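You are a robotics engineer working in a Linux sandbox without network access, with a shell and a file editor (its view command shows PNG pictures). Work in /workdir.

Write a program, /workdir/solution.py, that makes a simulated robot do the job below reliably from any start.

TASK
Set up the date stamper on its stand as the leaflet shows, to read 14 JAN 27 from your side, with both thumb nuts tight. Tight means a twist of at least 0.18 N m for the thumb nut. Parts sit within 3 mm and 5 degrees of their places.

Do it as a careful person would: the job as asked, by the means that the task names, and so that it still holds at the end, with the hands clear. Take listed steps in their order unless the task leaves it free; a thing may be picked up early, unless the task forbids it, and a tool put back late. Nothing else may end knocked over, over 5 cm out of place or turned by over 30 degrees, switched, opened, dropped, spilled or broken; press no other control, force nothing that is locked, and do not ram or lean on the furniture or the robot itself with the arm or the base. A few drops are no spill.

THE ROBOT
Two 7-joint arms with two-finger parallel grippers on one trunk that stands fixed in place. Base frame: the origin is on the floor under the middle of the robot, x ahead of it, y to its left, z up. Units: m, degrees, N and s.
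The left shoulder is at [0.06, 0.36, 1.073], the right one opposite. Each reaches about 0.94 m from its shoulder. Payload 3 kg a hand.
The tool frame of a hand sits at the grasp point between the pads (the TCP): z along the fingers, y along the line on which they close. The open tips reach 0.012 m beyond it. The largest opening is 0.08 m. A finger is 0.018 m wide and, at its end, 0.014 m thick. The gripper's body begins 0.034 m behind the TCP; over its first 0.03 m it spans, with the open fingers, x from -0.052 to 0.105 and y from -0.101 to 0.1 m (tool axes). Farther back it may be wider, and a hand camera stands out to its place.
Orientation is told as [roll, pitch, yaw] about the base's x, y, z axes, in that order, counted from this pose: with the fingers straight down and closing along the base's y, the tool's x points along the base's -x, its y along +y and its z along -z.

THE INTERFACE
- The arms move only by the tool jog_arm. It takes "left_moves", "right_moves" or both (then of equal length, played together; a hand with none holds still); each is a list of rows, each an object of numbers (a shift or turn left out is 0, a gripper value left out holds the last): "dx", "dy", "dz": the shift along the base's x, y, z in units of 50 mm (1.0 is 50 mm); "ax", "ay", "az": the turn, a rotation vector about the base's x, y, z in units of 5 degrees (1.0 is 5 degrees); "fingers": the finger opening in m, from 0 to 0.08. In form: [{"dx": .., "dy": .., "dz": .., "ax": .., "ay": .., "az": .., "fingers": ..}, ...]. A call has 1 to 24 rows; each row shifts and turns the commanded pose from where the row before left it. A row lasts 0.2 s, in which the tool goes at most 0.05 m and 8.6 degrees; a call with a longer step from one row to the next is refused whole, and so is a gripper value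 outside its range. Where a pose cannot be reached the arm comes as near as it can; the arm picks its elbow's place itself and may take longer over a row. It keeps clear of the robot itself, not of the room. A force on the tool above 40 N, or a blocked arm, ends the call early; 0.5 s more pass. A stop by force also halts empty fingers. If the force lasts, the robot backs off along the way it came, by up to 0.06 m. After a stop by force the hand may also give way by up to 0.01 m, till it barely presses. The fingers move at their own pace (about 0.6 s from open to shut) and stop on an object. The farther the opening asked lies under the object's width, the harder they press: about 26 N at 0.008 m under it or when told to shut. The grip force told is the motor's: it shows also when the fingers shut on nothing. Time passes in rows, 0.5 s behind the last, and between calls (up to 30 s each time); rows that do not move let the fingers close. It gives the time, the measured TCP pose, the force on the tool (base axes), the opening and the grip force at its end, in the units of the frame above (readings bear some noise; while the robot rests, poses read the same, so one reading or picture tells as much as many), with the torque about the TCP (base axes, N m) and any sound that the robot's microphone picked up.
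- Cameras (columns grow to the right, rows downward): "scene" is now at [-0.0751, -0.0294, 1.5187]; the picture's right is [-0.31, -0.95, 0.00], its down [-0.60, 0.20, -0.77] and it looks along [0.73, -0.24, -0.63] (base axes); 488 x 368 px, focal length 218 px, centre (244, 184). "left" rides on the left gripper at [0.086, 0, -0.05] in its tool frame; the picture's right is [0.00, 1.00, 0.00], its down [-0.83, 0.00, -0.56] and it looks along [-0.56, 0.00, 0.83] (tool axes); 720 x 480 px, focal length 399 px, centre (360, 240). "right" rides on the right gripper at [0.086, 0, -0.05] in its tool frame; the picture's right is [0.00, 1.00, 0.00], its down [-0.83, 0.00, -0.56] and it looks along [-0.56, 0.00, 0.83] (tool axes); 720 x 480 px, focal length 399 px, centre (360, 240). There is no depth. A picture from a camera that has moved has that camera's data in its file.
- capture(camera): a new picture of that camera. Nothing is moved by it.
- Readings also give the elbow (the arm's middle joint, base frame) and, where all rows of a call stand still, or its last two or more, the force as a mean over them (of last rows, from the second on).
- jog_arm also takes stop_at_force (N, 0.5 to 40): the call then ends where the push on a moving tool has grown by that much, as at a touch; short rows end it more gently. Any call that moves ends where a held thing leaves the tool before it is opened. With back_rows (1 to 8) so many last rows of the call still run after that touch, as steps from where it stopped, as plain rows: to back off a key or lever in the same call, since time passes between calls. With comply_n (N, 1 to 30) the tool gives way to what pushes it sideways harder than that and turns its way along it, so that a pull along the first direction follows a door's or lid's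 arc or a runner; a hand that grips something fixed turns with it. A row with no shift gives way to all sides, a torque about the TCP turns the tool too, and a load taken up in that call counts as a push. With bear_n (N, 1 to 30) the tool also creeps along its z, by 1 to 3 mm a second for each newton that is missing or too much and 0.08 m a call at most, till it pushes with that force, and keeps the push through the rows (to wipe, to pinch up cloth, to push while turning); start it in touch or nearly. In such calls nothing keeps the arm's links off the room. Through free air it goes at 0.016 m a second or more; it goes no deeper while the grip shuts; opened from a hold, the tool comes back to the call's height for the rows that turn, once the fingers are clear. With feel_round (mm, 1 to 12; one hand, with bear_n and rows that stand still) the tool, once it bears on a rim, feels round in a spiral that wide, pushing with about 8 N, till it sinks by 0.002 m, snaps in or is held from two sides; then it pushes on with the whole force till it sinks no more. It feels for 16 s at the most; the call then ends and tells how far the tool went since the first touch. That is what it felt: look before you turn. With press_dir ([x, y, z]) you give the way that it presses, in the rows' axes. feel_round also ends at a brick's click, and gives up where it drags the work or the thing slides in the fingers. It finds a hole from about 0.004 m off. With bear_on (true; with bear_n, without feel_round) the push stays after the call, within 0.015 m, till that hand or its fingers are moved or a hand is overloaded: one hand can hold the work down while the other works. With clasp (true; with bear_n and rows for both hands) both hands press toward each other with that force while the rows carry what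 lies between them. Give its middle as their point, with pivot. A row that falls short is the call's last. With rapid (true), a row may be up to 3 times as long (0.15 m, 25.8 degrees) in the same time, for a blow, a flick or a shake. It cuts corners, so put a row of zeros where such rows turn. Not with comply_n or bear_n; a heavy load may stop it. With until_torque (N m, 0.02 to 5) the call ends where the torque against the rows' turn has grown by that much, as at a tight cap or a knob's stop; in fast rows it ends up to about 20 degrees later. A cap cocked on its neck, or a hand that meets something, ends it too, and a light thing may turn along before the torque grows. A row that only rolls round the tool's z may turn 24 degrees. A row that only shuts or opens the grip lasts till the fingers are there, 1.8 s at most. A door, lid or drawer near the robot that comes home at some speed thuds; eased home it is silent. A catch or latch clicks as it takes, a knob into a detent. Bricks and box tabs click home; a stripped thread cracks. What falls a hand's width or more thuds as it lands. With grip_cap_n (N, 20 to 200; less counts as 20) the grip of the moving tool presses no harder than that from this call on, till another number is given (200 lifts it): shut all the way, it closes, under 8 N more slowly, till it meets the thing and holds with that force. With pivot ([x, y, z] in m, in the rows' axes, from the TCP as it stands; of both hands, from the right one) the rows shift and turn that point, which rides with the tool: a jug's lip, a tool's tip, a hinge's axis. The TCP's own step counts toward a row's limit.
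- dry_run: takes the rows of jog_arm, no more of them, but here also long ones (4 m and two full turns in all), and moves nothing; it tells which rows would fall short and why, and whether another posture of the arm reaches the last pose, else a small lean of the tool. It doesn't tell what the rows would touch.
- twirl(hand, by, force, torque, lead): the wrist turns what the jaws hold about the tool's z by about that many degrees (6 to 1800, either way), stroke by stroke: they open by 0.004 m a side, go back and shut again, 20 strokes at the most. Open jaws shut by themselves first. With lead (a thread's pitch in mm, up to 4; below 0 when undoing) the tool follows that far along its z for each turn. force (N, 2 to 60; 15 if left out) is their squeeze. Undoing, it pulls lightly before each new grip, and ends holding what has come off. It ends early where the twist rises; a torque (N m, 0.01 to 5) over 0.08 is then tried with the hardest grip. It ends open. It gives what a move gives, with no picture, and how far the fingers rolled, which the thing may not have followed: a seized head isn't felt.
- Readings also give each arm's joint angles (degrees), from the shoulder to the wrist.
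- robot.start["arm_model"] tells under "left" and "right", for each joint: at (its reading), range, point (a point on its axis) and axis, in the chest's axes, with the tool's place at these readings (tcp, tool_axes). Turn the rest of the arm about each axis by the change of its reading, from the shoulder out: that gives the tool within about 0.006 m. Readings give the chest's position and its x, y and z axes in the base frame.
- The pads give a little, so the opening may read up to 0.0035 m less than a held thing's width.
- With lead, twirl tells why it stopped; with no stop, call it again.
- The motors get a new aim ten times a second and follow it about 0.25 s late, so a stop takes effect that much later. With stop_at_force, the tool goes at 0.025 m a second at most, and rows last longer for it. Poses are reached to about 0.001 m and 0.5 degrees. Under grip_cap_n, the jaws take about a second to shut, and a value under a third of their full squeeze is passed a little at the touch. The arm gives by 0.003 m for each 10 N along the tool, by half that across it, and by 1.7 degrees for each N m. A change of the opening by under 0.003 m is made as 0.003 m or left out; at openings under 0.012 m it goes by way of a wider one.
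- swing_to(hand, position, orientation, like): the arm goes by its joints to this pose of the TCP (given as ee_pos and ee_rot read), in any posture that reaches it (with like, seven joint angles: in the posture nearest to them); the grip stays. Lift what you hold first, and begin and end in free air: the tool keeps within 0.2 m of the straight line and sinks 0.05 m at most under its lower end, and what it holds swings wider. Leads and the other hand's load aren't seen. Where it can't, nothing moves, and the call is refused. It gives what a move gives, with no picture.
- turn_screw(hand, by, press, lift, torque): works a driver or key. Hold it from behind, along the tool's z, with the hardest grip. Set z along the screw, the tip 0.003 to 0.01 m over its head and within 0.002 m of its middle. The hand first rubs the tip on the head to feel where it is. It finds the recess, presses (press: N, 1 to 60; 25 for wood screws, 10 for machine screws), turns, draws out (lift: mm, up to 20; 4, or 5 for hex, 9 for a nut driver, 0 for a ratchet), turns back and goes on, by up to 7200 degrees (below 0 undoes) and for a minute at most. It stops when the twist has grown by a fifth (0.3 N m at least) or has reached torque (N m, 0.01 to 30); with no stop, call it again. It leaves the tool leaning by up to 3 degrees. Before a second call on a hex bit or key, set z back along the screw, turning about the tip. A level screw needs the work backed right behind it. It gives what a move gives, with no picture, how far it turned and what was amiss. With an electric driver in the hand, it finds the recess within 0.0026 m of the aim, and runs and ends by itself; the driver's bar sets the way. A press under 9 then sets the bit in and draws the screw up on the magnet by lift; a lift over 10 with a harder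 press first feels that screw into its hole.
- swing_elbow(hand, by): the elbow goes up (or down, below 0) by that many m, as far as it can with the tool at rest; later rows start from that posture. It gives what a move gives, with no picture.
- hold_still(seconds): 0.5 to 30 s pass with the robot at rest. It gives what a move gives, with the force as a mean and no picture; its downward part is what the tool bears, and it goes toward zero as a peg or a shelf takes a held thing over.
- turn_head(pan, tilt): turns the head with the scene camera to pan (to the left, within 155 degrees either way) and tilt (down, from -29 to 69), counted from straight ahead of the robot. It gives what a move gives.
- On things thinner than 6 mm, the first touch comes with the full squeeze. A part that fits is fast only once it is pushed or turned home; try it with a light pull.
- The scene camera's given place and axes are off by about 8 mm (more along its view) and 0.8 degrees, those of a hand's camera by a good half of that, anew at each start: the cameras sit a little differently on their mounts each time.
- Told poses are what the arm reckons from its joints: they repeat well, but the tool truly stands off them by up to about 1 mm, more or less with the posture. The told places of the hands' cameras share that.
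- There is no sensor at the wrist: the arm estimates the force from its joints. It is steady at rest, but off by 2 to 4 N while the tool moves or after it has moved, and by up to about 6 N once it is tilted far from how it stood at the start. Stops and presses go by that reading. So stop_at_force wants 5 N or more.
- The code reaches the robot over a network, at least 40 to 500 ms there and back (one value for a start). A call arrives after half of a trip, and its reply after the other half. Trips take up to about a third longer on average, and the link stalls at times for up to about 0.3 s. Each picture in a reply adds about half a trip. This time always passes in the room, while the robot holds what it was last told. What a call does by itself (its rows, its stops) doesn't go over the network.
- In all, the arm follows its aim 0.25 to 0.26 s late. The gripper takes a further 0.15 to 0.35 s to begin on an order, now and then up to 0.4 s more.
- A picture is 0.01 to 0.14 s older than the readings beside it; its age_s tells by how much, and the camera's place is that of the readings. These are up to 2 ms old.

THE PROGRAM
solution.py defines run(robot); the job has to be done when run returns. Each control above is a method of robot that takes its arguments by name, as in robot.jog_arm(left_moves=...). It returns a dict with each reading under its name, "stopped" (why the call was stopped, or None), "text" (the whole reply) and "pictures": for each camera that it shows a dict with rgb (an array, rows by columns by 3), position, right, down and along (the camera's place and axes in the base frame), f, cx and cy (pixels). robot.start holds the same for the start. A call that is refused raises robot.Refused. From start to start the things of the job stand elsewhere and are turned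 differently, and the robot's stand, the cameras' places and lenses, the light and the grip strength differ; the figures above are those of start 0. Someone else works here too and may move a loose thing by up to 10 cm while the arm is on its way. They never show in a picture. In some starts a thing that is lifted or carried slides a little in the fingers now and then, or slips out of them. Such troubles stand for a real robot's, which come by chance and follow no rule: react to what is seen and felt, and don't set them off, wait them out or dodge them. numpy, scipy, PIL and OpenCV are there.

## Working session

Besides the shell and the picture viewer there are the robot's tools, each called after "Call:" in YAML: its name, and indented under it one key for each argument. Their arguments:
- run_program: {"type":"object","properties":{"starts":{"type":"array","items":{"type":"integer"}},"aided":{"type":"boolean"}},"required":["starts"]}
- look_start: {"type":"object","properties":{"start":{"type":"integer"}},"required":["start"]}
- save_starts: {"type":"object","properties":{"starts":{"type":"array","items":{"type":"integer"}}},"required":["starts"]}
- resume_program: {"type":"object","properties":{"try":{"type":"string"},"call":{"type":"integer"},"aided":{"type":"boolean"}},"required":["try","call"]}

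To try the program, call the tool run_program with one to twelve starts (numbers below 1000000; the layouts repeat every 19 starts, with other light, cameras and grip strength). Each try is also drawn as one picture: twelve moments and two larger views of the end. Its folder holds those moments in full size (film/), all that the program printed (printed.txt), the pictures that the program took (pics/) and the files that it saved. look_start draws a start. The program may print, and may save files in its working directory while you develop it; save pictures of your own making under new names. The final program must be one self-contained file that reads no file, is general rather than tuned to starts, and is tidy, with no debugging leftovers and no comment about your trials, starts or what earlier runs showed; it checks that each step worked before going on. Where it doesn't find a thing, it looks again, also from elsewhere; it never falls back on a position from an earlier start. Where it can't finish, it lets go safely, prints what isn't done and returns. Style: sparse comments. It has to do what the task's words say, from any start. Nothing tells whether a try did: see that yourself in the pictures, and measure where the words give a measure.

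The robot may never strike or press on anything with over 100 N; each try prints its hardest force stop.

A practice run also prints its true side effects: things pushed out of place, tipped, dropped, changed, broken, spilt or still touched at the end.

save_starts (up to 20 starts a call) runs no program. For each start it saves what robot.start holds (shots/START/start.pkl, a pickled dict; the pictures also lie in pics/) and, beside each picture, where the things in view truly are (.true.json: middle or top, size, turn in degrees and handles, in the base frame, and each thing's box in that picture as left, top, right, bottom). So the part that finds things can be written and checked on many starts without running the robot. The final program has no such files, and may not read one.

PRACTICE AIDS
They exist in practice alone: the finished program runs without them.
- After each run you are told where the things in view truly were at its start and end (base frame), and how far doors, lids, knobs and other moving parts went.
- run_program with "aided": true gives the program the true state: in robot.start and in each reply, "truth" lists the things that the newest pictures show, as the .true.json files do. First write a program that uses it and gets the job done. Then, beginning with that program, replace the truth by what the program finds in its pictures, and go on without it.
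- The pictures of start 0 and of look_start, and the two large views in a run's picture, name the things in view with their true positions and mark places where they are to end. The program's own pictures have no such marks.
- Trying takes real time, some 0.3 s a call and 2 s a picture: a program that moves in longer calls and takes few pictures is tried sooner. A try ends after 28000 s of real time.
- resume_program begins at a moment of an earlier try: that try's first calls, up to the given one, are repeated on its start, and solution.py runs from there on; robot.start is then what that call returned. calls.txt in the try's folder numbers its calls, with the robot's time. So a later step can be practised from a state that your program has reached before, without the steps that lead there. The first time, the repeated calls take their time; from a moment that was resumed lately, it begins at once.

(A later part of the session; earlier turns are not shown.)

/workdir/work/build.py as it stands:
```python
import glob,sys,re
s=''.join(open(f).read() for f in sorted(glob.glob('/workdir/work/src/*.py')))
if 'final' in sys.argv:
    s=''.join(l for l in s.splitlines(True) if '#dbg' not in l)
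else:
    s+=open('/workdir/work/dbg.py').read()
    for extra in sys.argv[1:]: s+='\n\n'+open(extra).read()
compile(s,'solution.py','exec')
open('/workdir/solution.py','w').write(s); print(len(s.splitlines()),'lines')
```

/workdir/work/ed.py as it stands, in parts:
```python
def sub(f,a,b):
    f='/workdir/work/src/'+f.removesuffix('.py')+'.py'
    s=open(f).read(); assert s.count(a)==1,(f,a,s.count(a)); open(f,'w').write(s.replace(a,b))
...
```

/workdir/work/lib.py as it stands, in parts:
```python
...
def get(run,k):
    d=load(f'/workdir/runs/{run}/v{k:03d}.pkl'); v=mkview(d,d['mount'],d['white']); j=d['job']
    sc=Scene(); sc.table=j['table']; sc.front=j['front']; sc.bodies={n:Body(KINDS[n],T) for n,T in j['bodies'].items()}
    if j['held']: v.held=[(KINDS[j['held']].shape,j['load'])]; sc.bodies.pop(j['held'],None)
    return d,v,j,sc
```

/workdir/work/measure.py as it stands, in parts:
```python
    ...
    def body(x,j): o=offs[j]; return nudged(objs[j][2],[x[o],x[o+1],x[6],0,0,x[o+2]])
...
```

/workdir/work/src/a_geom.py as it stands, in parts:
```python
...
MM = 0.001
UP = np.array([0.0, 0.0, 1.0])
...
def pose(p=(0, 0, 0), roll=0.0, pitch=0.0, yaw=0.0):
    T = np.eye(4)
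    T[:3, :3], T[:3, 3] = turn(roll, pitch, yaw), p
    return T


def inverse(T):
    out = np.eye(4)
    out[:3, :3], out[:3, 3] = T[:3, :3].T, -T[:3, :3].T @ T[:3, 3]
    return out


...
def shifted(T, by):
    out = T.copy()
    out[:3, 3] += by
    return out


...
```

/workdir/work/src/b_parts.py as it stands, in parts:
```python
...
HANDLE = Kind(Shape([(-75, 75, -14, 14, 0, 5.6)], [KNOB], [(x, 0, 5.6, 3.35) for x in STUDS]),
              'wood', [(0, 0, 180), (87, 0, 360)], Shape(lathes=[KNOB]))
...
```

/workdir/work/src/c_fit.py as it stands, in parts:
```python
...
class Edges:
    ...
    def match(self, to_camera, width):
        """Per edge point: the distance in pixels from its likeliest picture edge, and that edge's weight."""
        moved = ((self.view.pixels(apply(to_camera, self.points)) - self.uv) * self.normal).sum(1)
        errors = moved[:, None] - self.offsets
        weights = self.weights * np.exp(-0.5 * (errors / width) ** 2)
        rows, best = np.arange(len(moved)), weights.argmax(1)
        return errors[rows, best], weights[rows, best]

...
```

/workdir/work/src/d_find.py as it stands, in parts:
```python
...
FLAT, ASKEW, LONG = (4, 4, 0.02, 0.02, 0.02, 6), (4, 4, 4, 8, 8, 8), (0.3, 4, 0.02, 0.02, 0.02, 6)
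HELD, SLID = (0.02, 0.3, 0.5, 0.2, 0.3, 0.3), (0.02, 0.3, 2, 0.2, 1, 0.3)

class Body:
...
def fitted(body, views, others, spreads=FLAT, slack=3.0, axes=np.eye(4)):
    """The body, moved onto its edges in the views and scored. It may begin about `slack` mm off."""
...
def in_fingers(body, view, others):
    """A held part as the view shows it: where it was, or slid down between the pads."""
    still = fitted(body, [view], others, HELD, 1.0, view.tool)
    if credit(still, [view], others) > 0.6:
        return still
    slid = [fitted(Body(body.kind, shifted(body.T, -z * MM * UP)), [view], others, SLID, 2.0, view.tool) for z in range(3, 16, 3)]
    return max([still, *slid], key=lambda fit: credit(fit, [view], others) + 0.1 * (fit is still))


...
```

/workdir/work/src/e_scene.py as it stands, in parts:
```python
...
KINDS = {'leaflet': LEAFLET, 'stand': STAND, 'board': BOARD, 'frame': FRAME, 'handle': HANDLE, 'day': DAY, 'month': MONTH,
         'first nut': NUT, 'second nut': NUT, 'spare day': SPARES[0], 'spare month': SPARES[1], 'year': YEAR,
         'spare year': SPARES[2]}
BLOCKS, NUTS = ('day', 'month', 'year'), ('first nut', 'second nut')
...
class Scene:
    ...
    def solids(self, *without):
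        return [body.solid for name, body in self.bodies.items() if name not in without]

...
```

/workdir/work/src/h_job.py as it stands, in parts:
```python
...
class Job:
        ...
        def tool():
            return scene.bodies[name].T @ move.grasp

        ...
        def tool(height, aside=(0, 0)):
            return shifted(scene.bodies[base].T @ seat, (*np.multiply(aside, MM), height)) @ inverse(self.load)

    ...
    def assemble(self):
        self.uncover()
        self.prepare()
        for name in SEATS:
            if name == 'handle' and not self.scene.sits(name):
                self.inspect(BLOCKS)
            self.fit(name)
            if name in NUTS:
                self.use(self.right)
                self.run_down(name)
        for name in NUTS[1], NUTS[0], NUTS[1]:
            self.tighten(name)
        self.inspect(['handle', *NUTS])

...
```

View /workdir/work/v0.png

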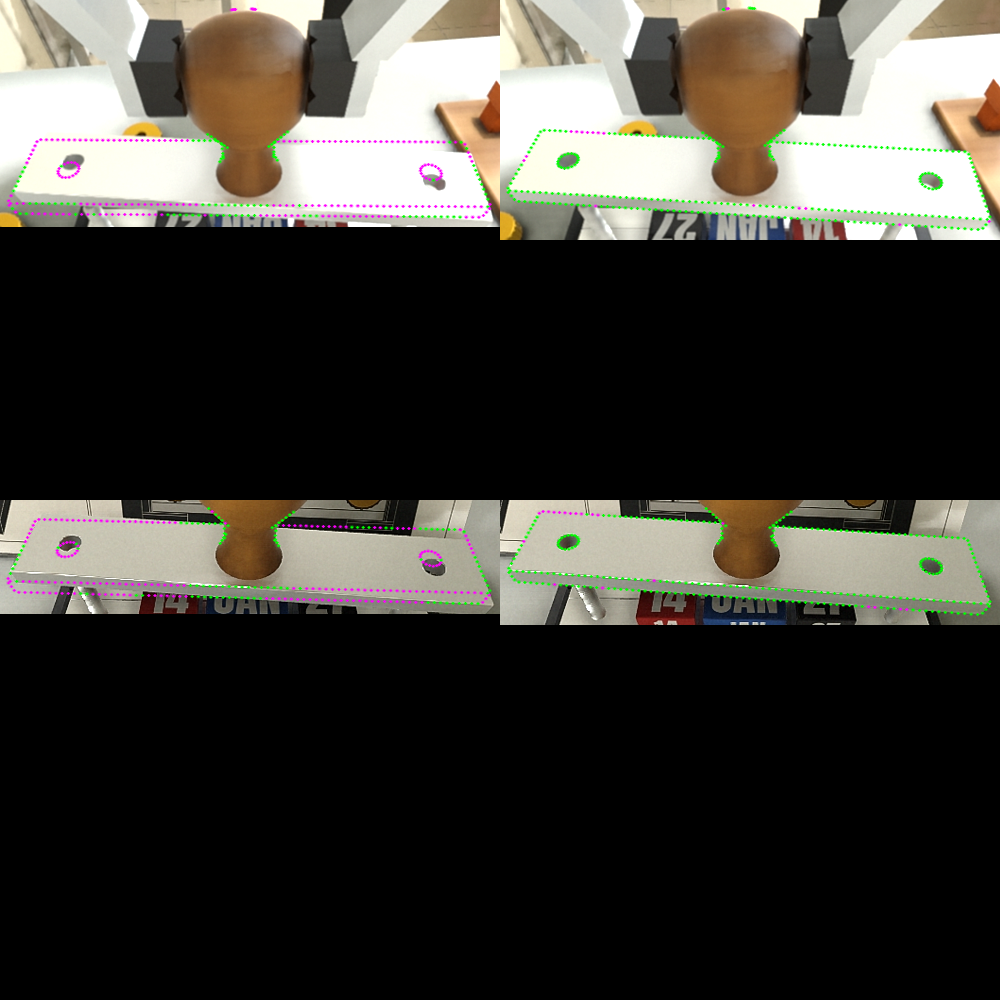

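```bash
cd /workdir/work; cat ed.py; cat src/b_parts.py; cp -r src bak/src_e; python3 - <<'E'
from ed import *
sub('d_find','''HELD, SLID = (0.02, 0.3, 0.5, 0.2, 0.3, 0.3), (0.02, 0.3, 2, 0.2, 1, 0.3)''','''HELD, SLID, SPUN = (0.02, 0.3, 0.5, 0.2, 0.3, 0.3), (0.02, 0.3, 2, 0.2, 1, 0.3), (0.3, 0.3, 2, 0.2, 1, 6)''')
sub('d_find','''    """A held part as the view shows it: where it was, or slid down between the pads."""''','''    """A held part as the view shows it: where it was, or slid down between the pads. The round knob may turn as well."""''')
sub('d_find','''    slid = [fitted(Body(body.kind, shifted(body.T, -z * MM * UP)), [view], others, SLID, 2.0, view.tool) for z in range(3, 16, 3)]
''','''    spreads, slack, turns = (SPUN, 3.0, (0, 6, -6)) if body.kind is HANDLE else (SLID, 2.0, (0,))
    starts = [shifted(body.T @ pose(yaw=turn), -z * MM * UP) for z in range(3, 16, 3) for turn in turns]
    slid = [fitted(Body(body.kind, T), [view], others, spreads, slack, view.tool) for T in starts]
''')
E
```

```text
def sub(f,a,b):
    f='/workdir/work/src/'+f.removesuffix('.py')+'.py'
    s=open(f).read(); assert s.count(a)==1,(f,a,s.count(a)); open(f,'w').write(s.replace(a,b))
def cut(f,a,b,new):
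    f='/workdir/work/src/'+f.removesuffix('.py')+'.py'
    s=open(f).read(); assert s.count(a)==1,(f,a,s.count(a)); i=s.index(a); j=s.index(b,i+1) if b else len(s); open(f,'w').write(s[:i]+new+s[j:])


# ---------------------------------------------------------------- the things (sizes in mm, origin under the middle)

# Hue in degrees, saturation and brightness beside the table's, each as (from, to).
COLOURS = dict(red=((-14, 10), (0.15, 1), (0.1, 9)), orange=((13, 30), (0.22, 1), (0.1, 9)),
               blue=((-160, -120), (0.11, 1), (0.1, 9)), green=((85, 170), (0.08, 1), (0.08, 9)),
               brass=((37, 58), (0.17, 1), (0.06, 9)), wood=((22, 40), (0.08, 0.27), (0.2, 9)),
               black=((-999, 999), (-1, 0.1), (-1, 0.42)), dark=((-999, 999), (-1, 0.1), (-1, 0.62)),
               grey=((-999, 999), (-1, 0.08), (0.4, 9)))

LETTERING = """
...+##+...+####+.. ......+++..+++++..++++.+#+.. ..+###++.+#######+
..+####...#####+.. .....+###..#####+.+###+###.. .#######++#######+
.+#####..+#####+.. .....+###.+#####+.+###+###.. +#######++#######+
.+#####..+#####+.. .....+###.+#####+.+###+###.. +###+####....+###+
..+####..######+.. .....+###.+#####+.+#######.. +###+####....####.
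...+###.+######+.. .....+###.+######.+#######.. +###+###+...+###+.
...+###.+##+###+.. .....+###.+##+###.+#######.. .++++###+...+###+.
...+###++##+###+.. .....+###.+##+###.+#######.. ....+###+...####..
...+###+###+###+.. .+##++###+###+###++#######.. ...+###+...+###+..
...+###+###+###+.. .+##++###+###+###++#######.. ..+###+....+###...
...+###+###+####.. .+##++###+###+###++#######.. ..####.....####...
...+############+. .+##++###+#######++#######.. .+###+....+###+...
...+############+. .+#######+#######++##+####.. .####+++..+###+...
...+###+++++###+.. .+######++###++##++##++###.. +#######+.+###+...
...+###.....###+.. ..+#####.+###.+##++##++###.. +########.####....
...+##+.....+#++.. ...++++...+++..+++++++.+++.. +#######+.+##+....
...+###++######+.. ...######++#####++#####+.... ..+###+....+###+..
..+####+#######+.. ..+######+######++######+... .+######..+######.
.+#####+#######+.. ..+######+######++#######... .#######++#######+
.+#####+###++++... ..+###++++###++..+###+###... +###+###++###+###+
..+####+####+++... ..+###+...###+...+##++###... +###.+###+##+.+#+.
...+###+#######+.. ..+###++++###+...+###+###... +###.+###+###.....
...+###+#######+.. ..+######+#####+++######+... .++++###++######+.
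...+###+###+####.. ..+######+######++######+... ....+###++#######.
...+###++++++###.. ..+####+++######++###+###... ...+###+.+#######+
...+###++++++###+. ..+###+...###++..+###+###+.. ...###+..+##++###+
...+###+###++###+. ..+###....###+...+###+###+.. ..+###...+##+.###+
...+###+###++###.. ..+###....###+...+###+###+.. .+###+...+##+.###+
...+###+########.. ..+###....####++++###+###+.. .####+++++###+###+
...+###+#######+.. ..+###+...######++#######... +#######++#######.
...+###++######+.. ...###....######++######+... +#######+.+#####+.
...++++..++#++.... ...+#+....++#+++++++++++.... .+++++++...+++++..
"""


class Kind:
    """A sort of thing: its shape, where it bears its colour, and how it can rest (roll, pitch, period of its yaw)."""

    def __init__(self, shape, colour, rests=((0, 0, 180),), painted=None, word=None, contrast=1.0):
        self.shape, self.colour, self.contrast, self.ink = shape, colour, contrast, None
        self.long = shape.radius > 0.05
        self.rests = [(self.lying(roll, pitch), period) for roll, pitch, period in rests]
        painted = painted or shape
        skin = painted.skin[np.linspace(0, len(painted.skin) - 1, 60).astype(int)]
        self.paint = skin + 1.5 * MM * unit(painted.middle - skin)
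        if word is not None:
            ink = np.array([['.+#'.index(c) for c in row] for row in LETTERING.split()[word % 3::3]], float)
            self.ink = np.roll(np.split(ink, 2), word // 3, 0)
            _, rows, columns = self.ink.shape
            row, column = np.indices((rows, columns)).reshape(2, -1) + 0.5
            self.letters = np.c_[column - columns / 2, rows / 2 - row, 31 + 0 * row] * MM

    def lying(self, roll, pitch):
        T = pose(roll=roll, pitch=pitch)
        return shifted(T, -UP * apply(T, self.shape.skin)[:, 2].min())

    def leanings(self):
        """The ways in which it may have come to lie against something."""
        return [self.lying(roll, pitch) for pitch in np.arange(-4, 5) * (7 if self.long else 20)
                for roll in np.linspace(0, 180, round(9 * np.cos(np.radians(pitch))) + 1)]


def both_ends(boxes):
    return [*boxes, *[(-b[1], -b[0], *b[2:]) for b in boxes]]


def border(x0, x1, y0, y1):
    corners = [(x0, y0, 0), (x1, y0, 0), (x1, y1, 0), (x0, y1, 0)]
    return list(zip(corners, corners[1:] + corners[:1]))


def type_block(half, colour, word):
    shape = Shape([(-half, half, -10.35, 10.35, 18.3, 31), (2 - half, half - 2, -7.87, 7.87, 2.3, 18.3)], step=1.5,
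                  plain=[(2.7 - half, half - 2.7, -7.2, 7.2, 0, 2.3)])
    return Kind(shape, colour, [(0, 0, 180), (81, 0, 360), (0, 83, 360), (180, 0, 180)],
                Shape(plain=[(1 - half, half - 1, -9, 9, 8, 27)]), word)


STUDS = (-60, 60)
KNOB = (0, 0, [(10.7, 5.6), (7.9, 12), (7.9, 21.8), (15.2, 32.8), (15.9, 46), (14.5, 50.4), (8, 53.7)])

STAND = Kind(Shape([(-94.4, 94.4, -39.65, 39.65, 4.5, 21.1)] + both_ends(
    [(52.5, 81.8, -25.9, 25.9, 21.1, 29), (52.5, 81.8, 21.85, 25.9, 29, 35), (52.5, 81.8, -25.9, -21.85, 29, 35),
     (76.7, 81.8, -21.85, 21.85, 29, 35)]), plain=[(-85, 85, -30, 30, 0, 4.5)], step=3), 'dark', contrast=0.75)
FRAME = Kind(Shape([(-75, 75, 8.35, 20, 0, 14), (-75, 75, -20, -8.35, 0, 14)] + both_ends(
    [(13.9, 20.1, -8.35, 8.35, 0, 14), (38.9, 75, -8.35, 8.35, 0, 14)]), [(x, 0, [(2.9, 14), (2.9, 44)]) for x in STUDS]),
    'grey', [(0, 0, 180), (90, 0, 360), (120, 0, 360)], Shape(plain=[(-75, 75, 12, 20, 6, 14), (-75, 75, -20, -12, 6, 14)]))
HANDLE = Kind(Shape([(-75, 75, -14, 14, 0, 5.6)], [KNOB], [(x, 0, 5.6, 3.35) for x in STUDS]),
              'wood', [(0, 0, 180), (87, 0, 360)], Shape(lathes=[KNOB]))
NUT = Kind(Shape([], [(0, 0, [(13, 4.3), (13, 12.4)]), (0, 0, [(6, 0), (6, 4.3)])],
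                 [(0, 0, 12.4, 12.8), (0, 0, 4.3, 12.8), (0, 0, 12.4, 3.5), (0, 0, 0, 3.5)], step=1.5),
           'brass', [(0, 0, 1), (180, 0, 1), (90, 0, 360)])
DAY, MONTH, YEAR = type_block(10.82, 'red', 0), type_block(15.35, 'blue', 1), type_block(10.82, 'black', 2)
SPARES = [type_block(10.82, 'orange', 3), type_block(15.35, 'green', 4), type_block(10.82, 'grey', 5)]
BOARD = Kind(Shape([(-85, 85, -57.5, 57.5, 0, 8)], step=5), 'wood')
LEAFLET = Kind(Shape(plain=[(-210, 210, 0, 300, -8, 0)], step=6, lines=[
    *border(-210, 210, 0, 300), *border(-201, 201, 8, 94), *border(19, 181, 11.5, 80), *border(35, 165, 28, 63)]),
    'dark', [(60.65, 0, 360)], Shape(plain=[(20, 180, 14, 24, 0, 0), (20, 180, 68, 78, 0, 0)]))
PAD = Shape(plain=[(-9, 9, -1, 14, -6, 11.5), (-12, 12, 9, 30, -36, -4), (-14, 14, 20, 45, -60, -22)])
```

```bash
cd /workdir/work; grep -n "SPUN" -A3 src/d_find.py; cat > t19.py <<'E'
from lib import *
import re
def log(*a): pass
for run,k in [('030_start77',48),('030_start81',54)]:
    d,v,j,sc=get(run,k); name=j['held']; v.held=[]; kind=KINDS[name]; T=v.tool@j['load']; others=sc.solids(name)
    t=time.time(); b=in_fingers(Body(kind,T),v,others)
    D=inverse(v.tool)@b.T@inverse(j['load'])
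    print(run,k,f"  {b.score:.2f}",(inverse(v.tool)@b.T-j['load'])[:3,3]/MM,Rotation.from_matrix(D[:3,:3]).as_rotvec(degrees=True),time.time()-t)
n=0
for f in sorted(glob.glob('/workdir/runs/02[4-9]*/log.txt')+glob.glob('/workdir/runs/030*/log.txt')):
    run=f.split('/')[-2]
    for l in open(f):
        m=re.match(r'v(\d+)\s+held ([\d.]+)',l)
        if not m or float(m[2])>0.63: continue
        k=int(m[1])
        try: d,v,j,sc=get(run,k)
        except FileNotFoundError: continue
        name=j['held']
        if name!='handle': continue
        v.held=[]; kind=KINDS[name]; T=v.tool@j['load']; others=sc.solids(name)
        b=in_fingers(Body(kind,T),v,others); D=inverse(v.tool)@b.T@inverse(j['load'])
        print(run,k,m[2],f"  {b.score:.2f}",(inverse(v.tool)@b.T-j['load'])[:3,3]/MM,Rotation.from_matrix(D[:3,:3]).as_rotvec(degrees=True),flush=True)
E
python3 t19.py
```

```text
9:HELD, SLID, SPUN = (0.02, 0.3, 0.5, 0.2, 0.3, 0.3), (0.02, 0.3, 2, 0.2, 1, 0.3), (0.3, 0.3, 2, 0.2, 1, 6)
10-
11-
12-class Body:
--
167:    spreads, slack, turns = (SPUN, 3.0, (0, 6, -6)) if body.kind is HANDLE else (SLID, 2.0, (0,))
168-    starts = [shifted(body.T @ pose(yaw=turn), -z * MM * UP) for z in range(3, 16, 3) for turn in turns]
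169-    slid = [fitted(Body(body.kind, T), [view], others, spreads, slack, view.tool) for T in starts]
170-    return max([still, *slid], key=lambda fit: credit(fit, [view], others) + 0.1 * (fit is still))
030_start77 48   0.69 [-0.16 -0.01  1.5 ] [ 0.08 -0.22  4.12] 0.27556371688842773
030_start81 54   0.71 [0.26 0.08 1.03] [-0.22 -0.28  4.05] 0.2650022506713867
025_start51 127 0.63   0.63 [-0.02  0.02 -0.04] [-0.01 -0.01 -0.  ]
027_start64 63 0.62   0.62 [ 0.04 -0.11 -0.07] [0.11 0.07 0.02]
027_start64 64 0.61   0.61 [-0.02  0.01  0.06] [ 0.07 -0.07  0.05]
028_start68 94 0.46   0.46 [ 0.01 -0.09 -0.68] [-0.02  0.03  0.12]
028_start68 100 0.31   0.67 [-0.06 -0.11  3.5 ] [ 0.08 -0.29 -2.34]
029_start74 72 0.43   0.43 [0.   0.1  0.01] [0.04 0.12 0.06]
029_start74 77 0.60   0.60 [-0.01 -0.01 -0.23] [-0.03 -0.04  0.06]
030_start77 48 0.30   0.69 [-0.16 -0.01  1.5 ] [ 0.08 -0.22  4.12]
030_start81 54 0.32   0.71 [0.26 0.08 1.03] [-0.22 -0.28  4.05]
030_start82 57 0.60   0.60 [ 0.17  0.04 -0.4 ] [-0.03  0.36 -0.01]
```

```bash
cd /workdir/work; python3 - <<'E'
from ed import *
sub('h_job','for name in NUTS[1], NUTS[0], NUTS[1]:','for name in 2 * NUTS[::-1]:')
E
grep -n "^NUTS\|NUTS =" src/*.py; python3 build.py; df -h /workdir | tail -1; du -sh /workdir/runs
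```

```text
src/e_scene.py:8:BLOCKS, NUTS = ('day', 'month', 'year'), ('first nut', 'second nut')
1767 lines
/dev/vda        252G   12G   71G  14% /
9.6G	/workdir/runs
```

Call:
run_program:
  starts: [83,84,85,86,87,88]

```text
start 83: the program ran to its end; ended at 904 s after 583 calls; force stops 0; side effects: none; picture: runs/040_start83/film.png
truly, at the start (base frame, m): stamp stand middle [0.736, -0.358, 0.747], turned -78.0 degrees; type frame middle [0.606, -0.346, 0.752], turned 78.0 degrees; month block middle [0.806, -0.029, 0.745], turned -29.0 degrees; day block middle [0.62, -0.075, 0.745], turned 91.0 degrees; year block middle [0.614, -0.135, 0.745], turned -16.0 degrees; stamp handle middle [0.717, -0.657, 0.757], turned 17.0 degrees; thumb nut middle [0.581, -0.482, 0.736], turned -7.0 degrees; thumb nut middle [0.675, -0.506, 0.736], turned -169.0 degrees; year block middle [0.672, -0.04, 0.753], turned -90.0 degrees; pressing arm middle [0.625, 0.196, 0.751], turned -90.0 degrees; day block middle [0.672, -0.15, 0.753], turned -90.0 degrees; type board middle [0.7, -0.095, 0.734], turned -90.0 degrees; timer knob middle [0.74, 0.12, 0.738], turned -55.0 degrees; month block middle [0.727, -0.095, 0.753], turned -90.0 degrees; hinge pin middle [0.749, 0.21, 0.755], turned -90.0 degrees; pin rest middle [0.749, 0.21, 0.743], turned -90.0 degrees
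truly, at the end (base frame, m): stamp stand middle [0.736, -0.358, 0.747], turned -78.0 degrees; type frame middle [0.736, -0.358, 0.782], turned -78.0 degrees; month block middle [0.736, -0.358, 0.771], turned -78.0 degrees; day block middle [0.73, -0.329, 0.771], turned -78.0 degrees; year block middle [0.743, -0.387, 0.771], turned -78.0 degrees; stamp handle middle [0.736, -0.357, 0.814], turned -78.0 degrees; thumb nut middle [0.749, -0.417, 0.799], turned 97.0 degrees; thumb nut middle [0.723, -0.299, 0.799], turned -49.0 degrees; heating strip middle [0.62, 0.455, 0.748], turned -90.0 degrees; strip rest middle [0.62, 0.455, 0.738], turned -90.0 degrees; insulating bar middle [0.615, 0.665, 0.736], turned -90.0 degrees; pressing arm middle [0.625, 0.196, 0.751], turned -90.0 degrees; sealing machine body middle [0.76, 0.41, 0.781], turned -90.0 degrees
Trouble: the first nut is not where it was
The stamper is set up, and both nuts are tight.

start 84: the program ran to its end; ended at 991 s after 602 calls; force stops 0; side effects: none; picture: runs/040_start84/film.png
truly, at the start (base frame, m): stamp stand middle [0.733, -0.363, 0.747], turned -70.0 degrees; type frame middle [0.613, -0.284, 0.752], turned -89.0 degrees; month block middle [0.777, -0.078, 0.745], turned 79.0 degrees; day block middle [0.672, -0.23, 0.745], turned 8.0 degrees; year block middle [0.776, 0.036, 0.745], turned 36.0 degrees; stamp handle middle [0.768, -0.63, 0.757], turned -166.0 degrees; thumb nut middle [0.699, -0.51, 0.736], turned 44.0 degrees; thumb nut middle [0.749, -0.542, 0.736], turned 77.0 degrees; year block middle [0.672, -0.04, 0.753], turned -90.0 degrees; day block middle [0.672, -0.15, 0.753], turned -90.0 degrees; month block middle [0.727, -0.095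, 0.753], turned -90.0 degrees; type board middle [0.7, -0.095, 0.734], turned -90.0 degrees; pressing arm middle [0.625, 0.196, 0.751], turned -90.0 degrees; timer knob middle [0.74, 0.12, 0.738], turned -55.0 degrees; hinge pin middle [0.749, 0.21, 0.755], turned -90.0 degrees
truly, at the end (base frame, m): stamp stand middle [0.733, -0.363, 0.747], turned -70.0 degrees; type frame middle [0.733, -0.364, 0.782], turned 110.0 degrees; month block middle [0.733, -0.363, 0.771], turned -71.0 degrees; day block middle [0.723, -0.336, 0.771], turned -71.0 degrees; year block middle [0.743, -0.391, 0.771], turned -70.0 degrees; stamp handle middle [0.733, -0.364, 0.814], turned 109.0 degrees; thumb nut middle [0.713, -0.307, 0.799], turned -161.0 degrees; thumb nut middle [0.753, -0.42, 0.799], turned 108.0 degrees; heating strip middle [0.62, 0.455, 0.748], turned -90.0 degrees; strip rest middle [0.62, 0.455, 0.738], turned -90.0 degrees; insulating bar middle [0.615, 0.665, 0.736], turned -90.0 degrees; pressing arm middle [0.625, 0.196, 0.751], turned -90.0 degrees; sealing machine body middle [0.76, 0.41, 0.781], turned -90.0 degrees
The stamper is set up, and both nuts are tight.

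start 85: the program ran to its end; ended at 937 s after 597 calls; force stops 0; side effects: none; picture: runs/040_start85/film.png
truly, at the start (base frame, m): stamp stand middle [0.771, -0.293, 0.747], turned -95.0 degrees; type frame middle [0.671, -0.336, 0.752], turned 97.0 degrees; month block middle [0.585, -0.183, 0.745], turned 141.0 degrees; day block middle [0.744, 0.014, 0.753], turned -46.0 degrees; year block middle [0.845, -0.049, 0.745], turned -169.0 degrees; stamp handle middle [0.744, -0.57, 0.757], turned -80.0 degrees; thumb nut middle [0.737, -0.428, 0.736], turned -130.0 degrees; thumb nut middle [0.67, -0.615, 0.736], turned -60.0 degrees; pressing arm middle [0.625, 0.196, 0.751], turned -90.0 degrees; year block middle [0.666, -0.028, 0.753], turned -80.0 degrees
truly, at the end (base frame, m): stamp stand middle [0.771, -0.293, 0.747], turned -95.0 degrees; type frame middle [0.771, -0.293, 0.782], turned -95.0 degrees; month block middle [0.771, -0.293, 0.771], turned -95.0 degrees; day block middle [0.773, -0.264, 0.771], turned -95.0 degrees; year block middle [0.768, -0.322, 0.771], turned -95.0 degrees; stamp handle middle [0.771, -0.292, 0.814], turned 85.0 degrees; thumb nut middle [0.776, -0.233, 0.8], turned 20.0 degrees; thumb nut middle [0.765, -0.353, 0.799], turned -65.0 degrees; heating strip middle [0.62, 0.455, 0.748], turned -90.0 degrees; strip rest middle [0.62, 0.455, 0.738], turned -90.0 degrees; insulating bar middle [0.615, 0.665, 0.736], turned -90.0 degrees; pressing arm middle [0.625, 0.196, 0.751], turned -90.0 degrees; sealing machine body middle [0.76, 0.41, 0.781], turned -90.0 degrees
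The stamper is set up, and both nuts are tight.

start 86: the program ran to its end; ended at 1380 s after 791 calls; force stops 1, the hardest at 40 N; side effects: none; picture: runs/040_start86/film.png
truly, at the start (base frame, m): stamp stand middle [0.731, -0.31, 0.747], turned -73.0 degrees; type frame middle [0.621, -0.318, 0.752], turned -83.0 degrees; month block middle [0.822, 0.018, 0.745], turned -44.0 degrees; day block middle [0.624, 0.025, 0.745], turned 102.0 degrees; year block middle [0.596, -0.174, 0.745], turned -136.0 degrees; stamp handle middle [0.73, -0.57, 0.757], turned -67.0 degrees; thumb nut middle [0.641, -0.52, 0.736], turned -57.0 degrees; thumb nut middle [0.609, -0.574, 0.736], turned 176.0 degrees; year block middle [0.672, -0.04, 0.753], turned -90.0 degrees; day block middle [0.672, -0.15, 0.753], turned -90.0 degrees; month block middle [0.727, -0.095, 0.753], turned -90.0 degrees; pressing arm middle [0.625, 0.196, 0.751], turned -90.0 degrees; type board middle [0.7, -0.095, 0.734], turned -90.0 degrees; timer knob middle [0.74, 0.12, 0.738], turned -55.0 degrees; hinge pin middle [0.749, 0.21, 0.755], turned -90.0 degrees; pin rest middle [0.749, 0.21, 0.743], turned -90.0 degrees
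truly, at the end (base frame, m): stamp stand middle [0.731, -0.31, 0.747], turned -73.0 degrees; type frame middle [0.731, -0.31, 0.782], turned 107.0 degrees; month block middle [0.731, -0.31, 0.771], turned -74.0 degrees; day block middle [0.722, -0.281, 0.771], turned -73.0 degrees; year block middle [0.739, -0.338, 0.771], turned -73.0 degrees; stamp handle middle [0.732, -0.309, 0.814], turned -73.0 degrees; thumb nut middle [0.749, -0.367, 0.799], turned -6.0 degrees; thumb nut middle [0.713, -0.252, 0.8], turned 21.0 degrees; heating strip middle [0.62, 0.455, 0.748], turned -90.0 degrees; strip rest middle [0.62, 0.455, 0.738], turned -90.0 degrees; pressing arm middle [0.625, 0.196, 0.751], turned -90.0 degrees; sealing machine body middle [0.76, 0.41, 0.781], turned -90.0 degrees
Trouble: the fingers missed the month
Trouble: the arm was stopped (stopped in row 4 (right hand): the held thing left the tool; the commanded pose is now the measured one)
Trouble: the arm was stopped (stopped in row 4 (right hand): the held thing left the tool; the commanded pose is now the measured one)
Trouble: the arm was stopped (stopped in row 4 (right hand): the held thing left the tool; the commanded pose is now the measured one)
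Trouble: the arm was stopped (stopped in row 4 (right hand): the force on the tool passed its limit at 40 N (the readings are from after the stop); the commanded pose is now the measured one)
The stamper is set up, and both nuts are tight.

start 87: the program ran to its end; ended at 992 s after 650 calls; force stops 0; side effects: none; picture: runs/040_start87/film.png
truly, at the start (base frame, m): stamp stand middle [0.737, -0.348, 0.747], turned -67.0 degrees; type frame middle [0.617, -0.273, 0.752], turned -95.0 degrees; month block middle [0.678, 0.081, 0.745], turned -139.0 degrees; day block middle [0.819, -0.035, 0.745], turned 169.0 degrees; year block middle [0.803, -0.138, 0.745], turned -44.0 degrees; stamp handle middle [0.814, -0.645, 0.757], turned -136.0 degrees; thumb nut middle [0.729, -0.491, 0.736], turned -16.0 degrees; thumb nut middle [0.744, -0.543, 0.736], turned 50.0 degrees; door middle [0.0, -0.922, 0.999], turned to 0.0 degrees (shut 0.0, open 100.0); year block middle [0.672, -0.04, 0.753], turned -90.0 degrees; pressing arm middle [0.625, 0.196, 0.751], turned -90.0 degrees
truly, at the end (base frame, m): stamp stand middle [0.737, -0.349, 0.747], turned -67.0 degrees; type frame middle [0.737, -0.349, 0.782], turned 113.0 degrees; month block middle [0.737, -0.349, 0.772], turned -67.0 degrees; day block middle [0.726, -0.321, 0.771], turned -67.0 degrees; year block middle [0.749, -0.376, 0.771], turned -67.0 degrees; stamp handle middle [0.738, -0.348, 0.814], turned -67.0 degrees; thumb nut middle [0.761, -0.404, 0.799], turned -22.0 degrees; thumb nut middle [0.714, -0.294, 0.8], turned -78.0 degrees; heating strip middle [0.62, 0.455, 0.748], turned -90.0 degrees; strip rest middle [0.62, 0.455, 0.738], turned -90.0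 degrees; insulating bar middle [0.615, 0.665, 0.736], turned -90.0 degrees; pressing arm middle [0.625, 0.196, 0.751], turned -90.0 degrees; sealing machine body middle [0.76, 0.41, 0.781], turned -90.0 degrees
truly, parts that move: door turns from 0 (shut) to 100 (open) degrees: 0 at the start, 0 to 0 on the way, 0 at the end
Trouble: the arm was stopped (stopped in row 5 (right hand): the held thing left the tool; the commanded pose is now the measured one)
The stamper is set up, and both nuts are tight.

start 88: the program ran to its end; ended at 801 s after 529 calls; force stops 0; side effects: none; picture: runs/040_start88/film.png
truly, at the start (base frame, m): stamp stand middle [0.82, -0.373, 0.747], turned -84.0 degrees; type frame middle [0.684, -0.413, 0.752], turned -86.0 degrees; month block middle [0.742, -0.384, 0.745], turned 85.0 degrees; day block middle [0.677, -0.307, 0.745], turned -145.0 degrees; year block middle [0.643, -0.103, 0.745], turned -58.0 degrees; stamp handle middle [0.687, -0.694, 0.757], turned 97.0 degrees; thumb nut middle [0.733, -0.272, 0.736], turned -170.0 degrees; thumb nut middle [0.628, -0.522, 0.736], turned -159.0 degrees; year block middle [0.722, -0.09, 0.753], turned -90.0 degrees; pressing arm middle [0.675, 0.146, 0.751], turned -90.0 degrees; day block middle [0.722, -0.2, 0.753], turned -90.0 degrees; type board middle [0.75, -0.145, 0.734], turned -90.0 degrees; month block middle [0.777, -0.145, 0.753], turned -90.0 degrees; timer knob middle [0.79, 0.07, 0.738], turned -55.0 degrees; hinge pin middle [0.799, 0.16, 0.755], turned -90.0 degrees; pin rest middle [0.799, 0.16, 0.743], turned -90.0 degrees
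truly, at the end (base frame, m): stamp stand middle [0.82, -0.373, 0.747], turned -84.0 degrees; type frame middle [0.82, -0.374, 0.782], turned 96.0 degrees; month block middle [0.821, -0.374, 0.771], turned -84.0 degrees; day block middle [0.818, -0.344, 0.771], turned -84.0 degrees; year block middle [0.824, -0.403, 0.771], turned -85.0 degrees; stamp handle middle [0.821, -0.373, 0.814], turned 96.0 degrees; thumb nut middle [0.815, -0.314, 0.799], turned -154.0 degrees; thumb nut middle [0.826, -0.434, 0.799], turned -66.0 degrees; heating strip middle [0.67, 0.405, 0.748], turned -90.0 degrees; strip rest middle [0.67, 0.405, 0.738], turned -90.0 degrees; insulating bar middle [0.665, 0.615, 0.736], turned -90.0 degrees
The stamper is set up, and both nuts are tight.
```

```bash
cd /workdir/runs; for s in 83 84 85 86 87 88; do echo == $s; grep "  grip" 040_start$s/log.txt | head -1; grep -E "twist|gauge" 040_start$s/log.txt | awk '{if($2=="twist") printf "%s ",$3; else printf "\n  [gauge %s] ", $(NF-2)}'; echo; done; grep -n -B14 -A12 "40 N" 040_start86/log.txt | cut -c1-200
```

```text
== 83
v9   grip 39.70 34.50 [ 1.1 -1.2  1. ]

  [gauge 6.29] 
  [gauge 1.73] 
  [gauge 0.45] 
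  [gauge 6.26] 
  [gauge 1.47] 
  [gauge 0.42] 
  [gauge 0.93] 0.12 0.30 0.35 0.44 
  [gauge 0.31] 0.39 0.37 0.37 
  [gauge 0.43] 0.43 0.39 0.38 
  [gauge 0.41] 0.39 0.34 0.37 
== 84
v9   grip 39.80 39.80 [-1.4 -1.7  0.7]

  [gauge 5.99] 
  [gauge 1.56] 
  [gauge 0.56] 
  [gauge 6.13] 
  [gauge 1.69] 
  [gauge 0.09] 
  [gauge 0.30] 0.16 0.29 0.28 0.33 
  [gauge 0.42] 0.43 0.40 0.43 
  [gauge 0.28] 0.35 0.30 0.32 
  [gauge -0.06] 0.23 0.31 0.32 
== 85
v9   grip 39.60 42.80 [-0.7  1.7  1.9]

  [gauge 5.89] 
  [gauge 1.36] 
  [gauge 0.38] 
  [gauge 5.80] 
  [gauge 1.11] 
  [gauge 0.66] 
  [gauge 0.69] 0.09 0.01 0.02 0.10 0.25 0.29 0.33 
  [gauge 0.24] 0.37 0.38 0.35 
  [gauge 0.03] 0.32 0.34 0.41 
  [gauge 0.31] 0.30 0.38 0.37 
== 86
v9   grip 39.80 28.10 [ 0.  -0.7  0.4]

  [gauge 5.56] 
  [gauge 1.34] 
  [gauge 0.30] 
  [gauge 5.48] 
  [gauge 1.30] 
  [gauge 0.26] 
  [gauge 0.40] 0.03 0.04 0.11 0.19 0.26 
  [gauge 0.41] 0.17 0.24 0.24 
  [gauge -0.32] 0.22 0.28 0.30 
  [gauge 0.27] 0.25 0.26 0.31 
== 87
v9   grip 39.80 32.10 [ 0.4  1.1 -0.4]

  [gauge 5.83] 
  [gauge 1.17] 
  [gauge 0.64] 
  [gauge 5.83] 
  [gauge 1.54] 
  [gauge 0.45] 
  [gauge 0.41] 0.06 0.07 0.10 0.24 0.30 
  [gauge 0.26] 0.30 0.25 0.25 
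  [gauge -0.11] 0.40 0.31 0.37 
  [gauge 0.60] 0.20 0.24 0.26 
== 88
v9   grip 39.80 30.70 [0.4 1.3 3.3]

  [gauge 6.08] 
  [gauge 1.67] 
  [gauge 0.41] 
  [gauge 6.28] 
  [gauge 1.50] 
  [gauge 0.55] 
  [gauge 0.50] 0.07 0.26 0.26 0.28 
  [gauge 0.42] 0.28 0.26 0.27 
  [gauge 0.27] 0.31 0.30 0.30 
  [gauge 0.42] 0.26 0.26 0.30 
170-v104 FIRST NUT 62.90 right lean 50.00 25.00 [ 0.7  -0.61  0.74]
171-v105     confirm first nut 0.63 [ 0.21  0.77 -0.  ] 0.00
172-v106     confirm first nut 0.63 [-0.21 -0.03 -0.  ] 0.01
173-v106   grip 24.80 27.80 [0.1 0.5 1.8]
174-v107   in hand 0.63 [-0.14  0.21 -0.21] 0.12
175-v108     held 0.62 [ 0.    0.04 -0.05] 0.02
176-v108   short by [ 1.8   0.28 -0.23] 0.28 [-42.3, 52.5, 21.0, 81.3, 6.3, 60.3, -120.9] [-0.3  0.4 -1.3]
177-v108   down [-0.4   0.08  1.78] [ 0.2 -0.1  0.3]
178-v109     confirm first nut 0.64 [-0.71 -4.22  0.01] 2.18
179-v109 FIRST NUT 21.93 right lean 50.00 25.00 [ 0.7  -0.61  0.73]
180-v110     confirm first nut 0.45 [ 0.91 -0.74  0.  ] 2.66
181-v111     confirm first nut 0.53 [-0.47 -0.12 -0.  ] 1.57
182-v111   grip 24.70 27.60 [2.  0.4 0.2]
183-v112   in hand 0.51 [ 0.54  0.76 -0.12] 0.14
184:v112   STOPPED: stopped in row 4 (right hand): the force on the tool passed its limit at 40 N (the readings are from after the stop); the commanded pose is now the measured one [ 698.6 -598.6  769
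185:v112 SURPRISE the arm was stopped (stopped in row 4 (right hand): the force on the tool passed its limit at 40 N (the readings are from after the stop); the commanded pose is now the measured one)
186-v112   short by [-0.7  0.1 -2.5] 0.17 [14.8, 41.0, -31.1, 102.8, -48.0, 41.7, -62.0] [ 1.1  0.6 -1.5]
187-v117   short by [-1.1 -1.   0.4] 0.17 [16.1, 26.0, -17.3, 97.4, 8.9, 58.0, 3.6] [ 1.   1.3 -0.6]
188-v120     confirm leaflet 0.69 [-0.03 -0.25  0.01] 0.07
189-v120     confirm stand 0.74 [-0.1  -0.07  0.01] 0.11
190-v120     confirm board 0.60 [-0.09  0.   -0.01] 0.18
191-v120     confirm second nut 0.64 [ 0.29 -0.18 -0.  ] 0.00
192-v120     confirm spare day 0.72 [-0.24  0.1  -0.  ] 0.31
193-v120     confirm spare month 0.78 [-0.11  0.06 -0.01] 0.12
194-v120     confirm spare year 0.70 [ 0.09  0.2  -0.  ] 0.23
195-v120     confirm frame 0.68 [-0.03  0.25  0.01] 0.13
196-v120     confirm handle 0.64 [ 0.02 -0.06  0.02] 0.13
197-v120     confirm day 0.38 [ 1.15  0.16 -0.  ] 0.23
```

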